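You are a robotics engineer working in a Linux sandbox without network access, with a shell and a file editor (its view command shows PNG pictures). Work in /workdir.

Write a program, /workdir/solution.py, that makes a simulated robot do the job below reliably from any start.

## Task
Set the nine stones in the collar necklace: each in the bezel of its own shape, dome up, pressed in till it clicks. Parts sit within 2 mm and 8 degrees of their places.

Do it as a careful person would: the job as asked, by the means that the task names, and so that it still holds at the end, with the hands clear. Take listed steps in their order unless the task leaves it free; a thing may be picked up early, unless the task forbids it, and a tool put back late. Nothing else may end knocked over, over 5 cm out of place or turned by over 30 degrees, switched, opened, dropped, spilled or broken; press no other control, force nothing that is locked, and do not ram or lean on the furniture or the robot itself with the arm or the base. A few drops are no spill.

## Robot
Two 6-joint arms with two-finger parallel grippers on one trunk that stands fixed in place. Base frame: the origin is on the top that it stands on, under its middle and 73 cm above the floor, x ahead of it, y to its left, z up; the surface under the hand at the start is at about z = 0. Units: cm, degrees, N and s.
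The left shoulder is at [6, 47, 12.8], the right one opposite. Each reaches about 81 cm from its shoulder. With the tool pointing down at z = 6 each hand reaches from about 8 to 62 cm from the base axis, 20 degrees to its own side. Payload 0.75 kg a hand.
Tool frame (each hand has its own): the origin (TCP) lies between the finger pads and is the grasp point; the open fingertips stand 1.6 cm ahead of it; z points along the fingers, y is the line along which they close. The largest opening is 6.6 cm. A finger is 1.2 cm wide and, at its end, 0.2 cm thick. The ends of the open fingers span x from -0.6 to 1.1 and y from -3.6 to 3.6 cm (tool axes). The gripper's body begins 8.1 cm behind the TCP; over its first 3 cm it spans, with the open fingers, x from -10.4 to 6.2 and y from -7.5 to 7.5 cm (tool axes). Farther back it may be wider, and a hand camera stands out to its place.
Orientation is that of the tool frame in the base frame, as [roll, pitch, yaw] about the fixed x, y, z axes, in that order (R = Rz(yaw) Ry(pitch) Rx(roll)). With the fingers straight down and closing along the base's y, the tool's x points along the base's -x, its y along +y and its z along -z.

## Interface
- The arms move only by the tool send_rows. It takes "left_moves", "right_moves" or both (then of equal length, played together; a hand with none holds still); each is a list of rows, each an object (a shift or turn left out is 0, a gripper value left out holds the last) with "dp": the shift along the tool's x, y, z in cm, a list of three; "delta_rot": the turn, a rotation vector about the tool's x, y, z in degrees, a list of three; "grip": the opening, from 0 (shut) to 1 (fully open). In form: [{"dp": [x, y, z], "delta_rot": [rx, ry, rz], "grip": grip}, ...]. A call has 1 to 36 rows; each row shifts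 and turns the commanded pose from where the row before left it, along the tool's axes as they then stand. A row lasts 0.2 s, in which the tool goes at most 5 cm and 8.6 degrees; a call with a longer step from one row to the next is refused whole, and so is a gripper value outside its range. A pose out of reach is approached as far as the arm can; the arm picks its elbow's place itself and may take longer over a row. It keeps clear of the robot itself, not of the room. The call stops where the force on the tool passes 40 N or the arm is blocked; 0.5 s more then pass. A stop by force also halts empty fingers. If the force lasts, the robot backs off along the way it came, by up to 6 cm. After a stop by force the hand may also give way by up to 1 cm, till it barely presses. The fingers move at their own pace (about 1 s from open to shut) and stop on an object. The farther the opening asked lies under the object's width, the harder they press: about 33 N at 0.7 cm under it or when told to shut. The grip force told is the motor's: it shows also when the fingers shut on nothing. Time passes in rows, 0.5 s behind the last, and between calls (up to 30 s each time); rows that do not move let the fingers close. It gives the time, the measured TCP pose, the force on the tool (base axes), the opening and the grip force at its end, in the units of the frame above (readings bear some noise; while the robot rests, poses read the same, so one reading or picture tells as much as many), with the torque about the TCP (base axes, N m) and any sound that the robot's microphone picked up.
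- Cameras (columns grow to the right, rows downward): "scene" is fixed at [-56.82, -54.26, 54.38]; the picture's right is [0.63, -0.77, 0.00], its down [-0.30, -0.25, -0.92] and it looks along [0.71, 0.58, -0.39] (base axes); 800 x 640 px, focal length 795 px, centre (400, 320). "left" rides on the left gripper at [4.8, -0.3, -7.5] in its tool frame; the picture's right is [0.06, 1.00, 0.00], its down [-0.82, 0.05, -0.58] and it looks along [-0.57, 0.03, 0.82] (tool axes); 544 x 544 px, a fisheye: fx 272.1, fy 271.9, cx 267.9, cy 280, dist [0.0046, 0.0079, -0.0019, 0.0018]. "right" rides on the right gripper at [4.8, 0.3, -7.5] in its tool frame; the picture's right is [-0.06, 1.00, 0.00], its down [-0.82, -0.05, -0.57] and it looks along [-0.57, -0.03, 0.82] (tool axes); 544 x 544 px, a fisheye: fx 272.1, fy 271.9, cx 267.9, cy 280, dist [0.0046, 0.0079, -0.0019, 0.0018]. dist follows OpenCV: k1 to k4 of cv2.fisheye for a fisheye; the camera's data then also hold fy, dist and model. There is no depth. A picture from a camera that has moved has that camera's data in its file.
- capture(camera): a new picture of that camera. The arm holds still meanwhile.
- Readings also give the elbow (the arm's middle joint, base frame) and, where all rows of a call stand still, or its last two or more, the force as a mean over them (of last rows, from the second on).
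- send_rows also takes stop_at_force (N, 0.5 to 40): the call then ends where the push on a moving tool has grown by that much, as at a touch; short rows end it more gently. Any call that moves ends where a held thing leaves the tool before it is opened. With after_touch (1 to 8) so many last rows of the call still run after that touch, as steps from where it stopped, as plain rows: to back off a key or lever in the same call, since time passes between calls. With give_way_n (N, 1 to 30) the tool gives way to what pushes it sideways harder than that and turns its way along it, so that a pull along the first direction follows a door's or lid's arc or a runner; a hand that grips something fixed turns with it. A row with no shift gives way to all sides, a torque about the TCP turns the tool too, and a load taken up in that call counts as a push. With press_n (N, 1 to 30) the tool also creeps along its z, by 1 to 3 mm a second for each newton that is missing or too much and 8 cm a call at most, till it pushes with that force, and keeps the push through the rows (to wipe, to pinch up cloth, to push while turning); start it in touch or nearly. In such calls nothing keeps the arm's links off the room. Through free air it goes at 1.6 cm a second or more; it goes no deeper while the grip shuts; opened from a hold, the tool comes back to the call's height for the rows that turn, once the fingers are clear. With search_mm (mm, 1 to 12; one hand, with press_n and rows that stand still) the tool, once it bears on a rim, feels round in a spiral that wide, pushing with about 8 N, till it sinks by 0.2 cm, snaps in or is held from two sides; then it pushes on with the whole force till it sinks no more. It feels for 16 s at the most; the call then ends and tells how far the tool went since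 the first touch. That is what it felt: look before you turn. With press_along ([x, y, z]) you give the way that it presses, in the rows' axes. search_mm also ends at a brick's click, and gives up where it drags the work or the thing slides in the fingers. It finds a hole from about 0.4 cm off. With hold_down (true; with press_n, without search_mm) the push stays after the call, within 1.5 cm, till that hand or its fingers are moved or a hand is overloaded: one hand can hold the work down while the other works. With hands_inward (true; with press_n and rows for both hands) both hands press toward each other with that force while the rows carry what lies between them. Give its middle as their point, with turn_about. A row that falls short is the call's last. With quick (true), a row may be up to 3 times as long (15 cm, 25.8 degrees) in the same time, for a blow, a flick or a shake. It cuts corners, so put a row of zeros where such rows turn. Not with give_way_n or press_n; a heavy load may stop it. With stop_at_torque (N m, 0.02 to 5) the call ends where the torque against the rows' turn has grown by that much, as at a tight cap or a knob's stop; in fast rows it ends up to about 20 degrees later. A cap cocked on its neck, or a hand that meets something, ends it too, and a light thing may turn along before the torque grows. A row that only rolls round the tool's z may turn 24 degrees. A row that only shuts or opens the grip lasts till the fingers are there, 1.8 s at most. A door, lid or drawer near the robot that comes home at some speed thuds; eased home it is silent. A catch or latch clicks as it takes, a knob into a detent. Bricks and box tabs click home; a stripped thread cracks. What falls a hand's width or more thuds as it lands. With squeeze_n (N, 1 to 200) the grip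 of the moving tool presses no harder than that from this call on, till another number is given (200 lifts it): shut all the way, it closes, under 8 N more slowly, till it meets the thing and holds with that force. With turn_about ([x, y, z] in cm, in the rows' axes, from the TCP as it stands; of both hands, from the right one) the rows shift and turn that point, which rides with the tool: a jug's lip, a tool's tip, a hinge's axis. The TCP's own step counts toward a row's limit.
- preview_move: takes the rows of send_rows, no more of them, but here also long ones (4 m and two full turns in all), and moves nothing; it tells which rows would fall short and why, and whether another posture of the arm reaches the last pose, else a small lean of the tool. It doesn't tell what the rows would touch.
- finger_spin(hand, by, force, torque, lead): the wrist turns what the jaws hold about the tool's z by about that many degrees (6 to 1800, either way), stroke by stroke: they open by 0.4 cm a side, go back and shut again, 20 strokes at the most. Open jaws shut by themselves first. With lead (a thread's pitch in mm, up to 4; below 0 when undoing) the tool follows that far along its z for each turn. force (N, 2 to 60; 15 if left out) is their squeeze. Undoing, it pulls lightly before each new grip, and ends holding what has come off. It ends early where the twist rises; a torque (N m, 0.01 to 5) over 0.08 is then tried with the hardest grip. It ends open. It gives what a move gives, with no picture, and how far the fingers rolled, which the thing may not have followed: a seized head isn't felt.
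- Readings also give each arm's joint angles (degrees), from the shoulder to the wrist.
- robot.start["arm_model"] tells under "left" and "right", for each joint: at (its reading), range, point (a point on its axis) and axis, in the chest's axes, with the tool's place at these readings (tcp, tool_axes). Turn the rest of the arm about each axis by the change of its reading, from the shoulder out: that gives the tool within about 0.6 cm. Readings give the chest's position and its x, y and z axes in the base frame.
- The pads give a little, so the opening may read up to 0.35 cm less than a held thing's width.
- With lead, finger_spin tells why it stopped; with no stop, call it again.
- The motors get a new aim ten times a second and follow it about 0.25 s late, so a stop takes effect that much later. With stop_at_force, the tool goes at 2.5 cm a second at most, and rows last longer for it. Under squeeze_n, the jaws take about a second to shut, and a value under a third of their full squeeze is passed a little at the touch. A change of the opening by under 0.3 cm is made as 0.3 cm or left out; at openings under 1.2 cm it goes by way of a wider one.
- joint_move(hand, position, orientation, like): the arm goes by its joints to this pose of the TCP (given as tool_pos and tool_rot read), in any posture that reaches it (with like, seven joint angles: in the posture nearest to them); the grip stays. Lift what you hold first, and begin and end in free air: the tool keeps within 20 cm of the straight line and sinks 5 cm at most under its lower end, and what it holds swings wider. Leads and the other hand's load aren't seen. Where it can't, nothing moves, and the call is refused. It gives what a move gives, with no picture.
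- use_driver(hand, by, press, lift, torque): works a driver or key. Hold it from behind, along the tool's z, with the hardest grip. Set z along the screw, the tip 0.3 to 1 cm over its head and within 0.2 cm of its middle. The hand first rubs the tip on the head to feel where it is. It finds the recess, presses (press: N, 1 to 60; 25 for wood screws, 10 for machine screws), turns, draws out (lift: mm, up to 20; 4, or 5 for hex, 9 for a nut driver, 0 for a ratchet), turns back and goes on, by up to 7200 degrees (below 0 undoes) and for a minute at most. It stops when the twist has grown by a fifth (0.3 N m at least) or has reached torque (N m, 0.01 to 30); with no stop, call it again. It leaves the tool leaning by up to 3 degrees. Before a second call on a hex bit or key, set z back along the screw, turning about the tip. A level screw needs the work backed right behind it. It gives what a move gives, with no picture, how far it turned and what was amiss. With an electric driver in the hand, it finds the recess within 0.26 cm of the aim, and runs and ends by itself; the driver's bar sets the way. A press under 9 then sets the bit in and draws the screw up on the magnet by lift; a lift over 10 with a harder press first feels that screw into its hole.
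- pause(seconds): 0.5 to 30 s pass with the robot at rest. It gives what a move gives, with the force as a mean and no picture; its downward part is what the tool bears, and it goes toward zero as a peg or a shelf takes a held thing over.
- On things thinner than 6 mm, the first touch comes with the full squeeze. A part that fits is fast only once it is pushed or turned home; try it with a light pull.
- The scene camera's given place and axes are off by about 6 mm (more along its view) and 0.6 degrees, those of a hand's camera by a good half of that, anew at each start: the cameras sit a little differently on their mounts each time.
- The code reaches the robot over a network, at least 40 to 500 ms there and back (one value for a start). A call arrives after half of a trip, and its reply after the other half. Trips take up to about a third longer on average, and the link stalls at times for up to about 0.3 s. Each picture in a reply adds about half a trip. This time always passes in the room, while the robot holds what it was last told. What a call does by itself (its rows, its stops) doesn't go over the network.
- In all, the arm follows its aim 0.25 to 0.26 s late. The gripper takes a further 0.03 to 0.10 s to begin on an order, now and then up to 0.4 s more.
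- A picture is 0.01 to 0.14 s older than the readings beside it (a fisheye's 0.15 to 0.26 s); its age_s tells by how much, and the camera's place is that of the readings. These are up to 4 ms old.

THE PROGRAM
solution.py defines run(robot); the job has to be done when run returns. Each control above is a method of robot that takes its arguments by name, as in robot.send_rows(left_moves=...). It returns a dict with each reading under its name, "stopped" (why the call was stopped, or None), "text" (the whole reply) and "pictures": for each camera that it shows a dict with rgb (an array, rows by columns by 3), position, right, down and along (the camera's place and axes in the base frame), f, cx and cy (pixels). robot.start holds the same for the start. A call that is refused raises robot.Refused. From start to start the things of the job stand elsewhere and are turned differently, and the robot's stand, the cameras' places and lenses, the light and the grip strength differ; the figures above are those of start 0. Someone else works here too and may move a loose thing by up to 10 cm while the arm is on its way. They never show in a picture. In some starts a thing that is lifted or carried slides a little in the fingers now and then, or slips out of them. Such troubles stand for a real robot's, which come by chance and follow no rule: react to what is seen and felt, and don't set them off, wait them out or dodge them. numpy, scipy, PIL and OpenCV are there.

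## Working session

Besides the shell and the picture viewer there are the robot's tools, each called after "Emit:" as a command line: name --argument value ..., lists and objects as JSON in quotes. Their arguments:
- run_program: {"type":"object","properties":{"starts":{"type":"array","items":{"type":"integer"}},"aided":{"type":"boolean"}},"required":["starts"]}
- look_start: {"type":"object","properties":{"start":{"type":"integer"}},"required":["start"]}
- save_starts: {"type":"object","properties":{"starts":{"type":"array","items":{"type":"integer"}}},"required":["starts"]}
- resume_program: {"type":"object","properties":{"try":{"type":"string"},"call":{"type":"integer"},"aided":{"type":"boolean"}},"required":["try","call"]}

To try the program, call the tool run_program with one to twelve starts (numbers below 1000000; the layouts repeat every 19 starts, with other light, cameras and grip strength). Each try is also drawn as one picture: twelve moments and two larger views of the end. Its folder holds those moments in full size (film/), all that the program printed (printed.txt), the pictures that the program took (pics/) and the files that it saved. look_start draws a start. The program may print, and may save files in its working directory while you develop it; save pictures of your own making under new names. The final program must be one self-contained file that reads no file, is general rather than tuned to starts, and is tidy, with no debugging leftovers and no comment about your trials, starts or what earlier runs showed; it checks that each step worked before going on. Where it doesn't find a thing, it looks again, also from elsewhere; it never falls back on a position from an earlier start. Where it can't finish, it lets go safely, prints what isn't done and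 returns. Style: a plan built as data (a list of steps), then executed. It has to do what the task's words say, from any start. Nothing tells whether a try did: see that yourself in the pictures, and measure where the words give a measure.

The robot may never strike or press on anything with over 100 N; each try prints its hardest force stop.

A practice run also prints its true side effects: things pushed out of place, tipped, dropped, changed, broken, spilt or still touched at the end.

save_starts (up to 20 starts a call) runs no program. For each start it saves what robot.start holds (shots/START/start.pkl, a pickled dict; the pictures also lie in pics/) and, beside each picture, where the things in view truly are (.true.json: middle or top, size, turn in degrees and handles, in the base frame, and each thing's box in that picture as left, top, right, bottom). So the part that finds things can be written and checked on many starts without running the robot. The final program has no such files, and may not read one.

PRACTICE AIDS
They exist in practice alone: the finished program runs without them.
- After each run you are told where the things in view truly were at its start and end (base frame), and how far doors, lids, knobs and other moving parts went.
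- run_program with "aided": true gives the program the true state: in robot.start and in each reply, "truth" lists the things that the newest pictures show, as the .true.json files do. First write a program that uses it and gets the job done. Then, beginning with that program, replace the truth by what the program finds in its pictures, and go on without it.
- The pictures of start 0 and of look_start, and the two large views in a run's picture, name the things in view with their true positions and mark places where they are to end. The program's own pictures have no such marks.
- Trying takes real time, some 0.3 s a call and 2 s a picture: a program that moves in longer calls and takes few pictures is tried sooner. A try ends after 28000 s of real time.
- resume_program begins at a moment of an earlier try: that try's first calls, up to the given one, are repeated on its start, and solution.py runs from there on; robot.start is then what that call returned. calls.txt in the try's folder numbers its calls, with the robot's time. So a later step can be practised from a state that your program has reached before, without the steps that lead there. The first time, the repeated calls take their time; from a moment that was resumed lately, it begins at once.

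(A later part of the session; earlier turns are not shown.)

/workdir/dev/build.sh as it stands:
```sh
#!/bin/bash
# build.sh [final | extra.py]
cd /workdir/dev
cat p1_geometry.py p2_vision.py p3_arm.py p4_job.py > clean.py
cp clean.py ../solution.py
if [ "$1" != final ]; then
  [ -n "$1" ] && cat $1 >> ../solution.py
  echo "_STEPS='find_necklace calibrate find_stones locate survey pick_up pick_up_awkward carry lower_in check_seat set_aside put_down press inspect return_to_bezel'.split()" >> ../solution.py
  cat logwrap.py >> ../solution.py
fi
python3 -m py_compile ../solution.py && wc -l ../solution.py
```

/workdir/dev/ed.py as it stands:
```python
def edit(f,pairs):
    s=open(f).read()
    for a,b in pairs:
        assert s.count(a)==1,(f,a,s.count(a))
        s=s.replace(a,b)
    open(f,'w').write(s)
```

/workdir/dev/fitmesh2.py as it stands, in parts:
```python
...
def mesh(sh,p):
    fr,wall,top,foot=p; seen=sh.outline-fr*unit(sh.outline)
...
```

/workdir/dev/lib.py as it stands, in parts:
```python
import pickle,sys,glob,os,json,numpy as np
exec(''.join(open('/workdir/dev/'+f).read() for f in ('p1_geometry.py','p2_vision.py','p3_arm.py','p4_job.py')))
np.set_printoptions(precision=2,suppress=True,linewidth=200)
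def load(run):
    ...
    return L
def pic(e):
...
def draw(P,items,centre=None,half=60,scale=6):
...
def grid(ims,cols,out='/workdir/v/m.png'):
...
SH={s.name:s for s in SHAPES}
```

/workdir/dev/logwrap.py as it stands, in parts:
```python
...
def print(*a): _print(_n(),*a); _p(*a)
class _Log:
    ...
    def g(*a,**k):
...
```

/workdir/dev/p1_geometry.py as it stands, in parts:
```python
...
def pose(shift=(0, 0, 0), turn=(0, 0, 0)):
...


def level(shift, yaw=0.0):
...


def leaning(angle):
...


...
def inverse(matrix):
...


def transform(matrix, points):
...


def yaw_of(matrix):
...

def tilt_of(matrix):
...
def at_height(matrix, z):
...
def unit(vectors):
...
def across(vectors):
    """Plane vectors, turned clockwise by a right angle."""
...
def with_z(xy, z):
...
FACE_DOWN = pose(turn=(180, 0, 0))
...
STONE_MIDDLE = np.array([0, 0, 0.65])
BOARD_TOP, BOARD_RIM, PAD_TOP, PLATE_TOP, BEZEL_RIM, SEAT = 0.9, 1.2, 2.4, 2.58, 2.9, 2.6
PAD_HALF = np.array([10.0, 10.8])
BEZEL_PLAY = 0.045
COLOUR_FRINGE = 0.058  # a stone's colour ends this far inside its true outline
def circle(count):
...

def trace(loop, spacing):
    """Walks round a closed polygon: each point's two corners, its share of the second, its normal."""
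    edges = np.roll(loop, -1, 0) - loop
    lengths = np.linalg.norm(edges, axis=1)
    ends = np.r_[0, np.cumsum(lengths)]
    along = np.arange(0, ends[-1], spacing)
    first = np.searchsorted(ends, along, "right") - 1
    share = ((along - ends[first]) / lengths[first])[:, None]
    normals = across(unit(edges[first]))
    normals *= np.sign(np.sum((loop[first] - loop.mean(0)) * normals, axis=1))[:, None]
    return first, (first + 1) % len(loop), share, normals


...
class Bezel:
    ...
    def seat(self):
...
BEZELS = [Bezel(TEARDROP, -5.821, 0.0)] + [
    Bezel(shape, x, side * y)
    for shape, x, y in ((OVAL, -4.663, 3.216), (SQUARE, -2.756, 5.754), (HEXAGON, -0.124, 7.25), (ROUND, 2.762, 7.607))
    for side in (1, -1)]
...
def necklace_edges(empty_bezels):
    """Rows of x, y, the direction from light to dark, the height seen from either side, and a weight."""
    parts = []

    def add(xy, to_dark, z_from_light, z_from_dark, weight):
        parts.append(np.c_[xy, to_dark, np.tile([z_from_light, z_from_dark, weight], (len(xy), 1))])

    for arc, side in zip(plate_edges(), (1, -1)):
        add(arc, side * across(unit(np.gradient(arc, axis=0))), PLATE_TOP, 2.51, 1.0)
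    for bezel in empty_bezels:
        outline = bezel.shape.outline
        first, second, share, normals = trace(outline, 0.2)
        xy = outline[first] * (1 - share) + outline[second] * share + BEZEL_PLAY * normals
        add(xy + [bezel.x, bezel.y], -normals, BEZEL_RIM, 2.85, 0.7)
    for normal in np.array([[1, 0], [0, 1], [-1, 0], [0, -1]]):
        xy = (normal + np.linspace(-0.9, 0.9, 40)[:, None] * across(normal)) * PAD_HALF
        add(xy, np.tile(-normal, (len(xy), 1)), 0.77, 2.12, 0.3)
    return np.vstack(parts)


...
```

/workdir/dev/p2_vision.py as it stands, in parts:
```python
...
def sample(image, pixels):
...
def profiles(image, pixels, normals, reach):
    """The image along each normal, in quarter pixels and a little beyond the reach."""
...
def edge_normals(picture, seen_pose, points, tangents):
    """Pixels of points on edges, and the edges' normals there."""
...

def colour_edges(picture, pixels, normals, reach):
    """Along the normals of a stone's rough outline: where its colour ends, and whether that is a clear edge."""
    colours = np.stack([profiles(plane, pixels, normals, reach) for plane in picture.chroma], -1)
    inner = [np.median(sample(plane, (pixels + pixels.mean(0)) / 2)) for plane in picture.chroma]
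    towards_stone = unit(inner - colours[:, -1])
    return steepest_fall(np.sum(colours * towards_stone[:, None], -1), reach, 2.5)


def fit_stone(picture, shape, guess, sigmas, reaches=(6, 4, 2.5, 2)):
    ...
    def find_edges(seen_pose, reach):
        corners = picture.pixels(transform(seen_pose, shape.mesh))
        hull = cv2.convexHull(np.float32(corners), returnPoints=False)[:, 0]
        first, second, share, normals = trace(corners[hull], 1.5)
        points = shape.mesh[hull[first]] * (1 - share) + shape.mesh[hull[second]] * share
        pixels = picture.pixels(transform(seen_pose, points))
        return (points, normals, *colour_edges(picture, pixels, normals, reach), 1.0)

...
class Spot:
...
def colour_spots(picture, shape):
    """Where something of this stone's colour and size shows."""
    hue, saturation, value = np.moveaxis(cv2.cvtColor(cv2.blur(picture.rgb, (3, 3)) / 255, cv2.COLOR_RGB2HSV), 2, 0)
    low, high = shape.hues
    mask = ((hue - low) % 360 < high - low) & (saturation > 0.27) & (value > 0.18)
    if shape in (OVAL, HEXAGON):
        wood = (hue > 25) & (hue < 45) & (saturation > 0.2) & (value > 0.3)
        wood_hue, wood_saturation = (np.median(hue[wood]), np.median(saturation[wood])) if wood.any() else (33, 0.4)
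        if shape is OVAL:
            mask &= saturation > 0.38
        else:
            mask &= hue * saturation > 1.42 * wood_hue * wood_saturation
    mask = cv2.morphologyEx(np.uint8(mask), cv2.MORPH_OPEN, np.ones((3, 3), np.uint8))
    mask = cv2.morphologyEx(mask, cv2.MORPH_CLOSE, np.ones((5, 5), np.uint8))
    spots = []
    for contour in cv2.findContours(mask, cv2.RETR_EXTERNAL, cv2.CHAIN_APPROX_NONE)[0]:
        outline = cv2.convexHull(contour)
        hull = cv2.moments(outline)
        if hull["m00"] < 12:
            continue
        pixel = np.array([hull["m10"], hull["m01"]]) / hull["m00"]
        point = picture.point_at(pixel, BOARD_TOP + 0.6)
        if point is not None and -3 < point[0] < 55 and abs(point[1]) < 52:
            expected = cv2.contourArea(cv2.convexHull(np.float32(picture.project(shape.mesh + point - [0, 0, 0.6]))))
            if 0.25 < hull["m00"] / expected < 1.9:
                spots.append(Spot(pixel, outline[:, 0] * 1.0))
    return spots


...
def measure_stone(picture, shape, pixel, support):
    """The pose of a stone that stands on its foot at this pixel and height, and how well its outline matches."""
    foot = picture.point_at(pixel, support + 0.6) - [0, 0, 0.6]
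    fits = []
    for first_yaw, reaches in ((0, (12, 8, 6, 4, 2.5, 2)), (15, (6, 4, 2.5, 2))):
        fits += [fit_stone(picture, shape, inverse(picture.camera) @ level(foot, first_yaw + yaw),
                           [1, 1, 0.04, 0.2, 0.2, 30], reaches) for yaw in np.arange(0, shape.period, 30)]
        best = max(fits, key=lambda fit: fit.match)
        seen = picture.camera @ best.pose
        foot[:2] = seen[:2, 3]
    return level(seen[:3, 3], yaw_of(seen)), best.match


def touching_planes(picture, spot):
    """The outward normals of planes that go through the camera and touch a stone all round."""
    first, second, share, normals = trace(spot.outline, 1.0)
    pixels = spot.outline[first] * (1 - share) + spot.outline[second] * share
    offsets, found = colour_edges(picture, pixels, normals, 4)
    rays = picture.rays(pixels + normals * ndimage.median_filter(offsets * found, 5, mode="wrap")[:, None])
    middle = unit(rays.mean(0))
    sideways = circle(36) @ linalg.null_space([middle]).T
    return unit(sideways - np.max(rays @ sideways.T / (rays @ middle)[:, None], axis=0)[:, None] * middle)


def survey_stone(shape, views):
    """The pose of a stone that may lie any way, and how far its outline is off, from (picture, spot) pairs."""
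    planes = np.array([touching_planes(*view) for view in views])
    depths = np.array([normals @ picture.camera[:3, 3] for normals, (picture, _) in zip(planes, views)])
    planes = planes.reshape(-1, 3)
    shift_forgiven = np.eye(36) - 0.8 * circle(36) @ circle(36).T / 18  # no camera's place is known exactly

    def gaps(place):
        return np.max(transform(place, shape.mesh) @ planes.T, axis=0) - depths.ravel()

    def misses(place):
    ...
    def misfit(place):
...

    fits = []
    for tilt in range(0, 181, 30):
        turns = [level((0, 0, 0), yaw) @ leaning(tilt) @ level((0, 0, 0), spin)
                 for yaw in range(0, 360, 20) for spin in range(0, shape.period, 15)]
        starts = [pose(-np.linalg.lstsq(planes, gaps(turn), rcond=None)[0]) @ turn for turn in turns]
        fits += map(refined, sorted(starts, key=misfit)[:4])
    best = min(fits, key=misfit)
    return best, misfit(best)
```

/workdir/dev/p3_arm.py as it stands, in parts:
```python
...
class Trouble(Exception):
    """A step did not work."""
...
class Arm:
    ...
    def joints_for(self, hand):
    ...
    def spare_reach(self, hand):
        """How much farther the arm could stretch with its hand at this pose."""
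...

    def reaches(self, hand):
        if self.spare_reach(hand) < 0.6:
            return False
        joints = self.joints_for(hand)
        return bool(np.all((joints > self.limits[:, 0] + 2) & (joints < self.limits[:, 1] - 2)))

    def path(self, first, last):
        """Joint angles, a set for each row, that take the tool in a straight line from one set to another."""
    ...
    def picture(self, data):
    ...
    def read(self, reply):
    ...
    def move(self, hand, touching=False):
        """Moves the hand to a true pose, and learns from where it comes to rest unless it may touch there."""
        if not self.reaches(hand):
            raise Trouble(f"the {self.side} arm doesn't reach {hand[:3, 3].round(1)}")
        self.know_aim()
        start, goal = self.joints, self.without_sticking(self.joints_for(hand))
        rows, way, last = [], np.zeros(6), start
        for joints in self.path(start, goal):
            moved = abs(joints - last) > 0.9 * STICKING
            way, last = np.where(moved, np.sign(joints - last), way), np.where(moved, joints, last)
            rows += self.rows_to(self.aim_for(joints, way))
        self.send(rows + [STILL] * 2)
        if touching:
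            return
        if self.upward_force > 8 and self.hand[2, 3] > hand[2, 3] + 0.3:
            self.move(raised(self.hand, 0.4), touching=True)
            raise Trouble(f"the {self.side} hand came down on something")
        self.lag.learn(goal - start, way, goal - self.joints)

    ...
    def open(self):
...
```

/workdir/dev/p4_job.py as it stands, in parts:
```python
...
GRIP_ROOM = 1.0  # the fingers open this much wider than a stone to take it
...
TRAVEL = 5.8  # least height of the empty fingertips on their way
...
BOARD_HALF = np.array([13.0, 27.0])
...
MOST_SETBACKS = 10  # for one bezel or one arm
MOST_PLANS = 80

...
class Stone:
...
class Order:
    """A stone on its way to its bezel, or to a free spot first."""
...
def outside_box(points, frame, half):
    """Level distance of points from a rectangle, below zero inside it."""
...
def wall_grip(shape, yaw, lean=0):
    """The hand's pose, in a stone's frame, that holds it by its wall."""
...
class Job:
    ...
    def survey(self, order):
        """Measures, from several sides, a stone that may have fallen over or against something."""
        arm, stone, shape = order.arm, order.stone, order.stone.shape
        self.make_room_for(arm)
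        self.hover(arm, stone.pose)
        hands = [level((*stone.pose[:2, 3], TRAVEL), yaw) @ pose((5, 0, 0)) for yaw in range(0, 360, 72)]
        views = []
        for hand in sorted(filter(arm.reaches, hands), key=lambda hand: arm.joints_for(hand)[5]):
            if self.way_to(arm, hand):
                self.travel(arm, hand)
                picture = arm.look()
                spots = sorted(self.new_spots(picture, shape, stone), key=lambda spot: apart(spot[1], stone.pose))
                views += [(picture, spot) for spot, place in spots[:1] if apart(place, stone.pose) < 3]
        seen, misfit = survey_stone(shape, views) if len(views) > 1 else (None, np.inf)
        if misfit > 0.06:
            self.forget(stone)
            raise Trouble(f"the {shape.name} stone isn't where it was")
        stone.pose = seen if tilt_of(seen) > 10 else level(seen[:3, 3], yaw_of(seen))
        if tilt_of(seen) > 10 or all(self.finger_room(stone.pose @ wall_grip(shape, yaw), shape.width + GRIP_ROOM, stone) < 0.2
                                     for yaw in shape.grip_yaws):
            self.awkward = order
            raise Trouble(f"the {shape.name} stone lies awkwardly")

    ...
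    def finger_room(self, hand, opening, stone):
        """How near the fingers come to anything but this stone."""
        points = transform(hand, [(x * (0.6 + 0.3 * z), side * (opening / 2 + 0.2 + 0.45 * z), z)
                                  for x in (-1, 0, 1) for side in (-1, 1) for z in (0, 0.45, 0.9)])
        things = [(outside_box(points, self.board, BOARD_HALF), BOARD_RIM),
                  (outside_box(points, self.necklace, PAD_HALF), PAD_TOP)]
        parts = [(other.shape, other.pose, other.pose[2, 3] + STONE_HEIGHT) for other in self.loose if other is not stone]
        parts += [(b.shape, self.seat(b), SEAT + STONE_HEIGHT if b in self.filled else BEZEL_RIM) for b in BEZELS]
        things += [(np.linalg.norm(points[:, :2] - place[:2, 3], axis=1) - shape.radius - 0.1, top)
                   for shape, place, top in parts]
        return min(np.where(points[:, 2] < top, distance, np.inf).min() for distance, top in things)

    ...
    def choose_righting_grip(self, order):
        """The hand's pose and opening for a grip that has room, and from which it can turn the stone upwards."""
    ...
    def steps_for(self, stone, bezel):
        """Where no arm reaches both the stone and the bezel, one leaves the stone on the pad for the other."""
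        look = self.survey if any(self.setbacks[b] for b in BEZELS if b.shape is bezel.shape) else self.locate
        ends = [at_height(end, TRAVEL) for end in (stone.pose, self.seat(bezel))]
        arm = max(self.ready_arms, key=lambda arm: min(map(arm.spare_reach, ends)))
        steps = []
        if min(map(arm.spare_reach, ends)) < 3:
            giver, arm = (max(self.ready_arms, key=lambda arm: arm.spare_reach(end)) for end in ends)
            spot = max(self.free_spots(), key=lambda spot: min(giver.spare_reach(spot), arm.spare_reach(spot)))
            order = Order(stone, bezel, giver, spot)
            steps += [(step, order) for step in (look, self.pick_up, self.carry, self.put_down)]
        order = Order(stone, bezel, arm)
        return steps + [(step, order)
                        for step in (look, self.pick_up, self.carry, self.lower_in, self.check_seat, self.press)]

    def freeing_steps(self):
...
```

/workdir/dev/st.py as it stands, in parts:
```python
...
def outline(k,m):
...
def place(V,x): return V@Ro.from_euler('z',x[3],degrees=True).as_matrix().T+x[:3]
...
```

```bash
cd /workdir/dev; mkdir -p old/v20; cp p[1-4]_*.py old/v20/; cat > /tmp/e.py <<'E'
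import sys; sys.path.insert(0,'/workdir/dev')
from ed import edit
edit('p1_geometry.py',[
('''def trace(loop, spacing):
    """Walks round a closed polygon: each point's two corners, its share of the second, its normal."""
''','''def trace(loop, spacing, corners=None):
    """Points all round a closed polygon, and its normals there. Given other corners, the like points between those."""
    corners = loop if corners is None else corners
'''),
('''    return first, (first + 1) % len(loop), share, normals
''','''    return corners[first] * (1 - share) + np.roll(corners, -1, 0)[first] * share, normals
'''),
('''        outline = bezel.shape.outline
        first, second, share, normals = trace(outline, 0.2)
        xy = outline[first] * (1 - share) + outline[second] * share + BEZEL_PLAY * normals
        add(xy + [bezel.x, bezel.y], -normals, BEZEL_RIM, 2.85, 0.7)
''','''        xy, normals = trace(bezel.shape.outline, 0.2)
        add(xy + BEZEL_PLAY * normals + [bezel.x, bezel.y], -normals, BEZEL_RIM, 2.85, 0.7)
'''),
])
edit('p2_vision.py',[
('''def colour_edges(picture, pixels, normals, reach):
''','''def inner_colour(picture, outline):
    return np.array([np.median(sample(plane, (outline + outline.mean(0)) / 2)) for plane in picture.chroma])


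def colour_edges(picture, pixels, normals, reach):
'''),
('''    inner = [np.median(sample(plane, (pixels + pixels.mean(0)) / 2)) for plane in picture.chroma]
    towards_stone = unit(inner - colours[:, -1])
''','''    towards_stone = unit(inner_colour(picture, pixels) - colours[:, -1])
'''),
('''        first, second, share, normals = trace(corners[hull], 1.5)
        points = shape.mesh[hull[first]] * (1 - share) + shape.mesh[hull[second]] * share
''','''        points, normals = trace(corners[hull], 1.5, shape.mesh[hull])
'''),
('''def touching_planes(picture, spot):
    """The outward normals of planes that go through the camera and touch a stone all round."""
    first, second, share, normals = trace(spot.outline, 1.0)
    pixels = spot.outline[first] * (1 - share) + spot.outline[second] * share
''','''def whole_outline(picture, spot):
    """A spot's outline, taken round those faces of the stone, too, that glare has made pale."""
    tinted = cv2.blur(np.tensordot(unit(inner_colour(picture, spot.outline)), picture.chroma, 1), (3, 3)) > 12
    pale = cv2.blur(picture.grey + picture.rgb.max(2), (3, 3)) > 370
    parts, size = [spot.outline], np.ptp(spot.outline, axis=0).max()
    for contour in cv2.findContours(np.uint8(tinted & pale), cv2.RETR_LIST, cv2.CHAIN_APPROX_NONE)[0]:
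        patch = np.float32(contour[:, 0])
        if (np.linalg.norm(patch - spot.pixel, axis=1).max() < 1.2 * size
                and any(cv2.pointPolygonTest(spot.outline, pixel, True) > -1 for pixel in patch)):
            parts.append(patch)
    return cv2.convexHull(np.vstack(parts))[:, 0]


def touching_planes(picture, spot):
    """The outward normals of planes that go through the camera and touch a stone all round."""
    pixels, normals = trace(whole_outline(picture, spot), 1.0)
'''),
('''spots.append(Spot(pixel, outline[:, 0] * 1.0))''','''spots.append(Spot(pixel, np.float32(outline[:, 0])))'''),
('''def survey_stone(shape, views):
    """The pose of a stone that may lie any way, and how far its outline is off, from (picture, spot) pairs."""
''','''def foot_clearness(picture, shape, place):
    """How clearly a stone at this pose shows its foot: an even face with a sharp rim, where a dome would shade off."""
    xy, normals = trace(shape.outline, 0.08)
    rim = with_z(xy - COLOUR_FRINGE * normals, shape.wall[0])
    seen = inverse(picture.camera) @ place
    to_camera = unit(inverse(seen)[:3, 3] - rim)
    shown = (to_camera[:, 2] < -0.3) & (np.sum(to_camera[:, :2] * normals, axis=1) > 0.3)
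    if shown.sum() < 8:
        return 0.0
    shade = np.log(picture.rgb.sum(2) + 30)
    over_rim = profiles(shade, *edge_normals(picture, seen, rim[shown], with_z(across(normals[shown]), 0)), 4).mean(0)
    face = sample(shade, picture.pixels(transform(seen, [rim * (share, share, 1) for share in (0.2, 0.5, 0.75)])))
    return abs(over_rim[12:] - over_rim[:-12]).max() / (face.std() + 0.03)


def survey_stone(shape, views):
    """The pose of a stone that may lie any way, and how far its outline is off, from (picture, spot) pairs.

    The outlines tell its axis, and the shading which end is the foot; it is upside down only if that is clear.
    """
'''),
('''    fits = []
    for tilt in range(0, 181, 30):
''','''    def likelihood(place):
        return max(foot_clearness(picture, shape, place) for picture, _ in views) - 5.5 * min(place[2, 2], 0) ** 4

    fits = []
    for tilt in range(0, 181, 30):
'''),
('''    return best, misfit(best)
''','''    return max(best, best @ pose((0, 0, sum(shape.wall))) @ FACE_DOWN, key=likelihood), misfit(best)
'''),
])
edit('p3_arm.py',[
('''    def reaches(self, hand):
        if self.spare_reach(hand) < 0.6:
            return False
        joints = self.joints_for(hand)
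        return bool(np.all((joints > self.limits[:, 0] + 2) & (joints < self.limits[:, 1] - 2)))
''','''    def reaches(self, hand, spare_turn=2):
        if self.spare_reach(hand) < 0.6:
            return False
        joints = self.joints_for(hand)
        return min(np.min(joints - self.limits[:, 0]), np.min(self.limits[:, 1] - joints)) > spare_turn
'''),
('''        if not self.reaches(hand):
            raise Trouble(f"the {self.side} arm doesn't reach''','''        if not self.reaches(hand, spare_turn=0):
            raise Trouble(f"the {self.side} arm doesn't reach'''),
])
edit('p4_job.py',[
('MOST_PLANS = 80','MOST_PLANS = 150'),
('''        """Measures, from several sides, a stone that may have fallen over or against something."""''',
 '''        """Looks from several sides at a stone that may have fallen over or against something."""'''),
('''        if misfit > 0.06:
''','''        if misfit > 0.065:
'''),
('''        stone.pose = seen if tilt_of(seen) > 10 else level(seen[:3, 3], yaw_of(seen))
        if tilt_of(seen) > 10 or all(self.finger_room(stone.pose @ wall_grip(shape, yaw), shape.width + GRIP_ROOM, stone) < 0.2
                                     for yaw in shape.grip_yaws):
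''','''        stone.pose = seen
        room = max(self.finger_room(seen @ wall_grip(shape, yaw), shape.width + GRIP_ROOM, stone) for yaw in shape.grip_yaws)
        if tilt_of(seen) > 10 or room < 0.2:
'''),
('''        """How near the fingers come to anything but this stone."""
        points = transform(hand, [(x * (0.6 + 0.3 * z), side * (opening / 2 + 0.2 + 0.45 * z), z)
                                  for x in (-1, 0, 1) for side in (-1, 1) for z in (0, 0.45, 0.9)])
        things = [(outside_box(points, self.board, BOARD_HALF), BOARD_RIM),
                  (outside_box(points, self.necklace, PAD_HALF), PAD_TOP)]
''','''        """How near the fingers come to anything but this stone and what it lies on."""
        points = transform(hand, [(x * (0.6 + 0.3 * z), side * (opening / 2 + 0.2 + 0.45 * z), z)
                                  for x in (-1, 0, 1) for side in (-1, 1) for z in np.arange(0, 1.6, 0.3)])
        things = [(outside_box(points, frame, half), top)
                  for frame, half, top in ((self.board, BOARD_HALF, BOARD_RIM), (self.necklace, PAD_HALF, PAD_TOP))
                  if transform(stone.pose, STONE_MIDDLE)[2] < top]
'''),
('''        look = self.survey if any(self.setbacks[b] for b in BEZELS if b.shape is bezel.shape) else self.locate
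        ends = [at_height(end, TRAVEL) for end in (stone.pose, self.seat(bezel))]
''','''        in_doubt = any(self.setbacks[other] for other in BEZELS if other.shape is bezel.shape)
        fetching = [self.survey] * in_doubt + [self.locate, self.pick_up, self.carry]
        ends = [level((*end[:2, 3], TRAVEL)) for end in (stone.pose, self.seat(bezel))]
'''),
('''for step in (look, self.pick_up, self.carry, self.put_down)]''','''for step in (*fetching, self.put_down)]'''),
('''        return steps + [(step, order)
                        for step in (look, self.pick_up, self.carry, self.lower_in, self.check_seat, self.press)]
''','''        return steps + [(step, order) for step in (*fetching, self.lower_in, self.check_seat, self.press)]
'''),
])
E
python3 /tmp/e.py; cat > s9.py <<'E'
exec(open('/workdir/dev/lib.py').read())
from multiprocessing import Pool
S=pickle.load(open('sv20.pkl','rb'))
DOWN={3,5,42,67,79,80,*range(86,92),101,102,103,106,128,134,138,139,140}
def one(s): return survey_stone(SH[s['name']],[(pic(c),Spot(px,np.float32(ol))) for c,px,ol in s['views']])
with Pool(2) as p: R=p.map(one,S)
pickle.dump(R,open('sv20c.pkl','wb'))
B=pickle.load(open('sv20b.pkl','rb'))
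for i,(T,m) in enumerate(R):
    b=B[i][0][0]; t=tilt_of(T)
    if 12<tilt_of(b)<168:
        if T[:3,2]@b[:3,2]<0.9: print('changed',i,round(t),round(tilt_of(b)))
    elif (t>90)!=(i in DOWN) or 10<t<170: print('WRONG',i,t)
print(max(m for _,m in R))
E
OMP_NUM_THREADS=1 OPENBLAS_NUM_THREADS=1 python3 s9.py
```

```text
changed 9 94 86
changed 35 94 86
changed 133 90 90
0.06600105412296402
```

```bash
cd /workdir/dev; cat > s10.py <<'E'
exec(open('/workdir/dev/lib.py').read())
S=pickle.load(open('sv20.pkl','rb')); R=pickle.load(open('sv20c.pkl','rb'))
print([(i,round(R[i][1],3)) for i in np.argsort([-m for _,m in R])[:6]])
N={}
for run in {s['run'] for s in S}:
    N[run]=[e['notes']['necklace'] for e in load(run)['log'] if e.get('notes',{}).get('necklace') is not None][-1]
class A:
    def grip(s,o): pass
for i,(s,(T,m)) in enumerate(zip(S,R)):
    if i not in (0,2,3,4,9,10,11,13,31,37,42,45,49,50,57,67,79,83,92,97,113,125,128,137): continue
    job=Job.__new__(Job); job.necklace=job.board=N[s['run']]; job.loose=[]; job.filled={}; job.way_to=lambda *a:True
    sh=SH[s['name']]; st=Stone(sh,T); o=Order(st,None,A())
    room=max(job.finger_room(T@wall_grip(sh,y),sh.width+1,st) for y in sh.grip_yaws)
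    h,op=job.choose_righting_grip(o)
    mid=transform(T,STONE_MIDDLE)
    tilt=min(tilt_of(leaning(b)@inverse(h)@T) for b in range(-30,41,5))
    print(i,s['name'][:3],'mid',mid,'pad %.1f'%outside_box([mid],job.necklace,PAD_HALF)[0],'tilt %.0f to %.0f'%(tilt_of(T),yaw_of(T@leaning(-90))),'room %.1f'%room if tilt_of(T)<10 else '','| yaw %.0f lean %.0f z %.2f op %.1f room %.2f -> %.0f'%(yaw_of(h),-np.degrees(np.arcsin(h[2,0])),h[2,3],op,job.finger_room(h,op,st),tilt))
E
python3 s10.py
```

```text
[(np.int64(37), np.float64(0.066)), (np.int64(67), np.float64(0.047)), (np.int64(11), np.float64(0.047)), (np.int64(46), np.float64(0.043)), (np.int64(24), np.float64(0.043)), (np.int64(9), np.float64(0.04))]
0 tea mid [ 26.22 -15.52   3.26] pad -1.2 tilt 22 to -81  | yaw 99 lean -0 z 2.86 op 4.2 room 0.96 -> 2
2 ova mid [24.36  6.3   1.59] pad 1.5 tilt 89 to -50  | yaw 100 lean 15 z 1.15 op 3.7 room 0.71 -> 67
3 hex mid [23.66 10.09  1.69] pad 5.3 tilt 176 to -175  | yaw -17 lean -30 z 1.46 op 2.8 room 3.32 -> 106
4 hex mid [25.89 -8.32  3.27] pad -7.2 tilt 137 to -107  | yaw 73 lean -35 z 2.94 op 3.1 room 3.50 -> 62
9 ova mid [24.4   6.27  1.58] pad 1.5 tilt 94 to -52  | yaw 98 lean 10 z 1.14 op 3.7 room 0.70 -> 68
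10 ova mid [24.34  6.29  1.61] pad 1.5 tilt 90 to -51  | yaw 99 lean 10 z 1.16 op 3.7 room 0.70 -> 64
11 ova mid [25.61 -8.72  3.08] pad -7.5 tilt 97 to -61  | yaw 119 lean -35 z 2.77 op 3.4 room 1.83 -> 22
13 rou mid [19.72  6.48  1.46] pad 1.8 tilt 3 to 13 room 0.7 | yaw 99 lean 5 z 1.27 op 2.6 room 0.74 -> 3
31 squ mid [18.64 24.33  1.76] pad 4.4 tilt 91 to -109  | yaw 71 lean -30 z 1.44 op 2.7 room 2.35 -> 21
37 squ mid [15.26 -5.86  2.84] pad 4.2 tilt 16 to -68  | yaw 102 lean -0 z 2.44 op 3.2 room 6.87 -> 3
42 squ mid [17.74 -4.45  3.17] pad -1.0 tilt 180 to 166  | yaw -14 lean -35 z 3.00 op 3.2 room 1.39 -> 105
45 squ mid [21.32 26.03  1.46] pad 10.1 tilt 2 to 16 room 8.1 | yaw 92 lean -0 z 1.13 op 3.2 room 8.93 -> 2
49 rou mid [28.31 16.75  1.65] pad 1.2 tilt 133 to -180  | yaw -90 lean -20 z 1.18 op 2.9 room 0.65 -> 110
50 rou mid [25.05  7.44  3.3 ] pad -7.6 tilt 136 to 138  | yaw -42 lean -35 z 2.97 op 2.6 room 2.60 -> 61
57 rou mid [13.18 -8.    1.38] pad 2.7 tilt 1 to 101 room 1.7 | yaw 52 lean -0 z 1.17 op 2.6 room 0.76 -> 1
67 ova mid [ 15.45 -15.24   3.21] pad -1.1 tilt 176 to -121  | yaw 53 lean -35 z 3.01 op 3.4 room 4.60 -> 101
79 squ mid [11.57 17.9   1.56] pad 12.6 tilt 177 to -140  | yaw 68 lean -30 z 1.33 op 2.7 room 10.37 -> 107
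83 hex mid [22.91  3.07  3.47] pad -2.1 tilt 22 to 55  | yaw -155 lean -0 z 3.07 op 3.2 room inf -> 11
92 tea mid [ 18.81 -18.45   1.86] pad 2.2 tilt 26 to 133  | yaw -62 lean 15 z 1.40 op 4.2 room 0.71 -> 6
97 squ mid [ 28.13 -22.32   1.7 ] pad 6.2 tilt 93 to 54  | yaw -126 lean -30 z 1.37 op 2.7 room 3.71 -> 23
113 hex mid [24.57 11.72  1.47] pad 6.3 tilt 1 to 70 room 5.2 | yaw -23 lean -0 z 1.23 op 2.8 room 4.06 -> 1
125 hex mid [21.46 -8.04  1.71] pad 6.5 tilt 90 to -159  | yaw 21 lean -30 z 1.36 op 3.0 room 4.47 -> 20
128 squ mid [18.21 22.13  1.67] pad 2.1 tilt 175 to -116  | yaw -65 lean -30 z 1.42 op 2.8 room 0.74 -> 113
137 rou mid [ 20.15 -14.86   1.57] pad 13.4 tilt 136 to 94  | yaw -86 lean -30 z 1.22 op 2.6 room 11.78 -> 66
```

```bash
cd /workdir/dev; cat > s11.py <<'E'
exec(open('/workdir/dev/lib.py').read())
S=pickle.load(open('sv20.pkl','rb')); R=pickle.load(open('sv20c.pkl','rb'))
ims=[]
for i in (37,46):
    for c,px,ol in S[i]['views'][:4]:
        P=pic(c); o=whole_outline(P,Spot(px,np.float32(ol)))
        ims.append(draw(P,[(ol,(0,255,0),'hull'),(o,(0,0,255),'hull')],px,48,2))
grid(ims,4,'/workdir/v/g.png'); print('ok')
E
python3 s11.py
```

```text
ok
```

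View /workdir/v/g.png

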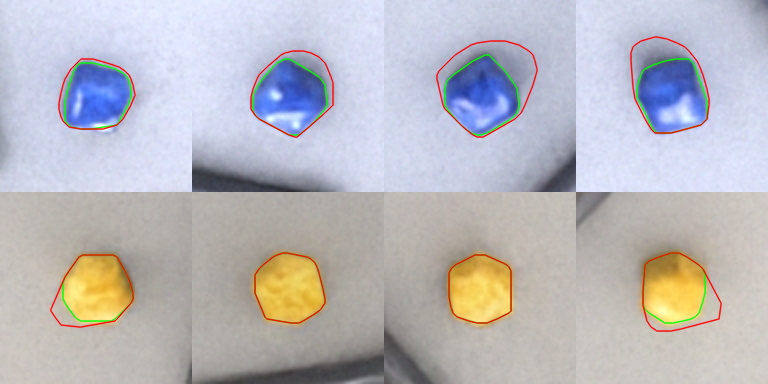

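```bash
cd /workdir/dev; cat > /tmp/e.py <<'E'
import sys; sys.path.insert(0,'/workdir/dev')
from ed import edit
edit('p2_vision.py',[
('''    tinted = cv2.blur(np.tensordot(unit(inner_colour(picture, spot.outline)), picture.chroma, 1), (3, 3)) > 12
    pale = cv2.blur(picture.grey + picture.rgb.max(2), (3, 3)) > 370
    parts, size = [spot.outline], np.ptp(spot.outline, axis=0).max()
    for contour in cv2.findContours(np.uint8(tinted & pale), cv2.RETR_LIST, cv2.CHAIN_APPROX_NONE)[0]:
''','''    parts, size, rgb = [spot.outline], np.ptp(spot.outline, axis=0).max(), cv2.blur(picture.rgb, (3, 3))
    ground = [np.median(sample(rgb[..., plane], spot.pixel + size * circle(36))) for plane in range(3)]
    tint = cv2.blur(np.tensordot(unit(inner_colour(picture, spot.outline)), picture.chroma, 1), (3, 3))
    pale = (rgb.min(2) + rgb.max(2) > 370) & (tint > 12) & (np.linalg.norm(rgb - ground, axis=2) > 30)
    for contour in cv2.findContours(np.uint8(pale), cv2.RETR_LIST, cv2.CHAIN_APPROX_NONE)[0]:
'''),
])
E
python3 /tmp/e.py; OMP_NUM_THREADS=1 OPENBLAS_NUM_THREADS=1 python3 s9.py; python3 s10.py | head -1; python3 - <<'E'
exec(open('/workdir/dev/lib.py').read())
S=pickle.load(open('/workdir/dev/sv20.pkl','rb')); R=pickle.load(open('/workdir/dev/sv20c.pkl','rb'))
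print(np.sort([tilt_of(T) for T,_ in R if tilt_of(T)<30])[-10:])
E
```

```text
changed 9 94 86
changed 35 94 86
changed 37 111 16
changed 133 90 90
0.07151839814392275
[(np.int64(37), np.float64(0.072)), (np.int64(67), np.float64(0.047)), (np.int64(11), np.float64(0.047)), (np.int64(24), np.float64(0.042)), (np.int64(9), np.float64(0.04)), (np.int64(10), np.float64(0.039))]
[ 2.53  2.56  3.11  3.99  4.43  4.9   6.3  21.68 21.73 25.69]
```

```bash
cd /workdir/dev; cat > s11.py <<'E'
exec(open('/workdir/dev/lib.py').read())
S=pickle.load(open('sv20.pkl','rb')); R=pickle.load(open('sv20c.pkl','rb'))
ims=[]
for i in (37,):
    for c,px,ol in S[i]['views'][:4]:
        P=pic(c); o=whole_outline(P,Spot(px,np.float32(ol)))
        size=np.ptp(ol,axis=0).max(); print([np.median(sample(P.rgb[..., k], px + size * circle(36))) for k in range(3)],P.rgb[int(px[1]-size*.7),int(px[0])])
        ims.append(draw(P,[(ol,(0,255,0),'hull'),(o,(0,0,255),'hull')],px,48,2))
grid(ims,4,'/workdir/v/g.png'); print('ok')
E
python3 s11.py
```

```text
[np.float32(209.42926), np.float32(216.14209), np.float32(239.49982)] [200. 207. 231.]
[np.float32(212.19499), np.float32(218.45645), np.float32(238.92825)] [195. 201. 221.]
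[np.float32(197.94562), np.float32(202.64581), np.float32(222.39139)] [180. 184. 205.]
[np.float32(210.86119), np.float32(216.22986), np.float32(237.54628)] [173. 177. 198.]
ok
```

View /workdir/v/g.png

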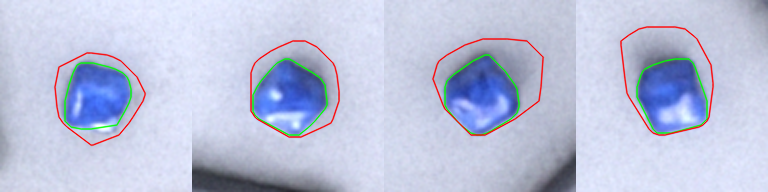

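```bash
cd /workdir/dev; cat > /tmp/e.py <<'E'
import sys; sys.path.insert(0,'/workdir/dev')
from ed import edit
edit('p2_vision.py',[
('''    parts, size, rgb = [spot.outline], np.ptp(spot.outline, axis=0).max(), cv2.blur(picture.rgb, (3, 3))
    ground = [np.median(sample(rgb[..., plane], spot.pixel + size * circle(36))) for plane in range(3)]
    tint = cv2.blur(np.tensordot(unit(inner_colour(picture, spot.outline)), picture.chroma, 1), (3, 3))
    pale = (rgb.min(2) + rgb.max(2) > 370) & (tint > 12) & (np.linalg.norm(rgb - ground, axis=2) > 30)
''','''    parts, size = [spot.outline], np.ptp(spot.outline, axis=0).max()
    light = cv2.blur(picture.grey + picture.rgb.max(2), (3, 3)) / 2
    tint = cv2.blur(np.tensordot(unit(inner_colour(picture, spot.outline)), picture.chroma, 1), (3, 3))
    glow = tint + light / 2
    pale = (light > 185) & (tint > 12) & (glow > np.median(sample(glow, spot.pixel + size * circle(36))) + 15)
'''),
])
E
python3 /tmp/e.py; OMP_NUM_THREADS=1 OPENBLAS_NUM_THREADS=1 python3 s9.py; python3 s10.py | head -1; python3 - <<'E'
exec(open('/workdir/dev/lib.py').read())
S=pickle.load(open('/workdir/dev/sv20.pkl','rb')); R=pickle.load(open('/workdir/dev/sv20c.pkl','rb'))
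print(np.sort([tilt_of(T) for T,_ in R if tilt_of(T)<30])[-10:])
E
./build.sh x6.py
```

```text
changed 9 94 86
changed 35 94 86
changed 133 90 90
0.047349158587826214
[(np.int64(67), np.float64(0.047)), (np.int64(11), np.float64(0.047)), (np.int64(24), np.float64(0.042)), (np.int64(9), np.float64(0.04)), (np.int64(10), np.float64(0.039)), (np.int64(26), np.float64(0.038))]
[ 3.11  3.47  3.52  4.11  4.43  4.92  5.9  21.68 21.73 25.7 ]
1619 ../solution.py
```

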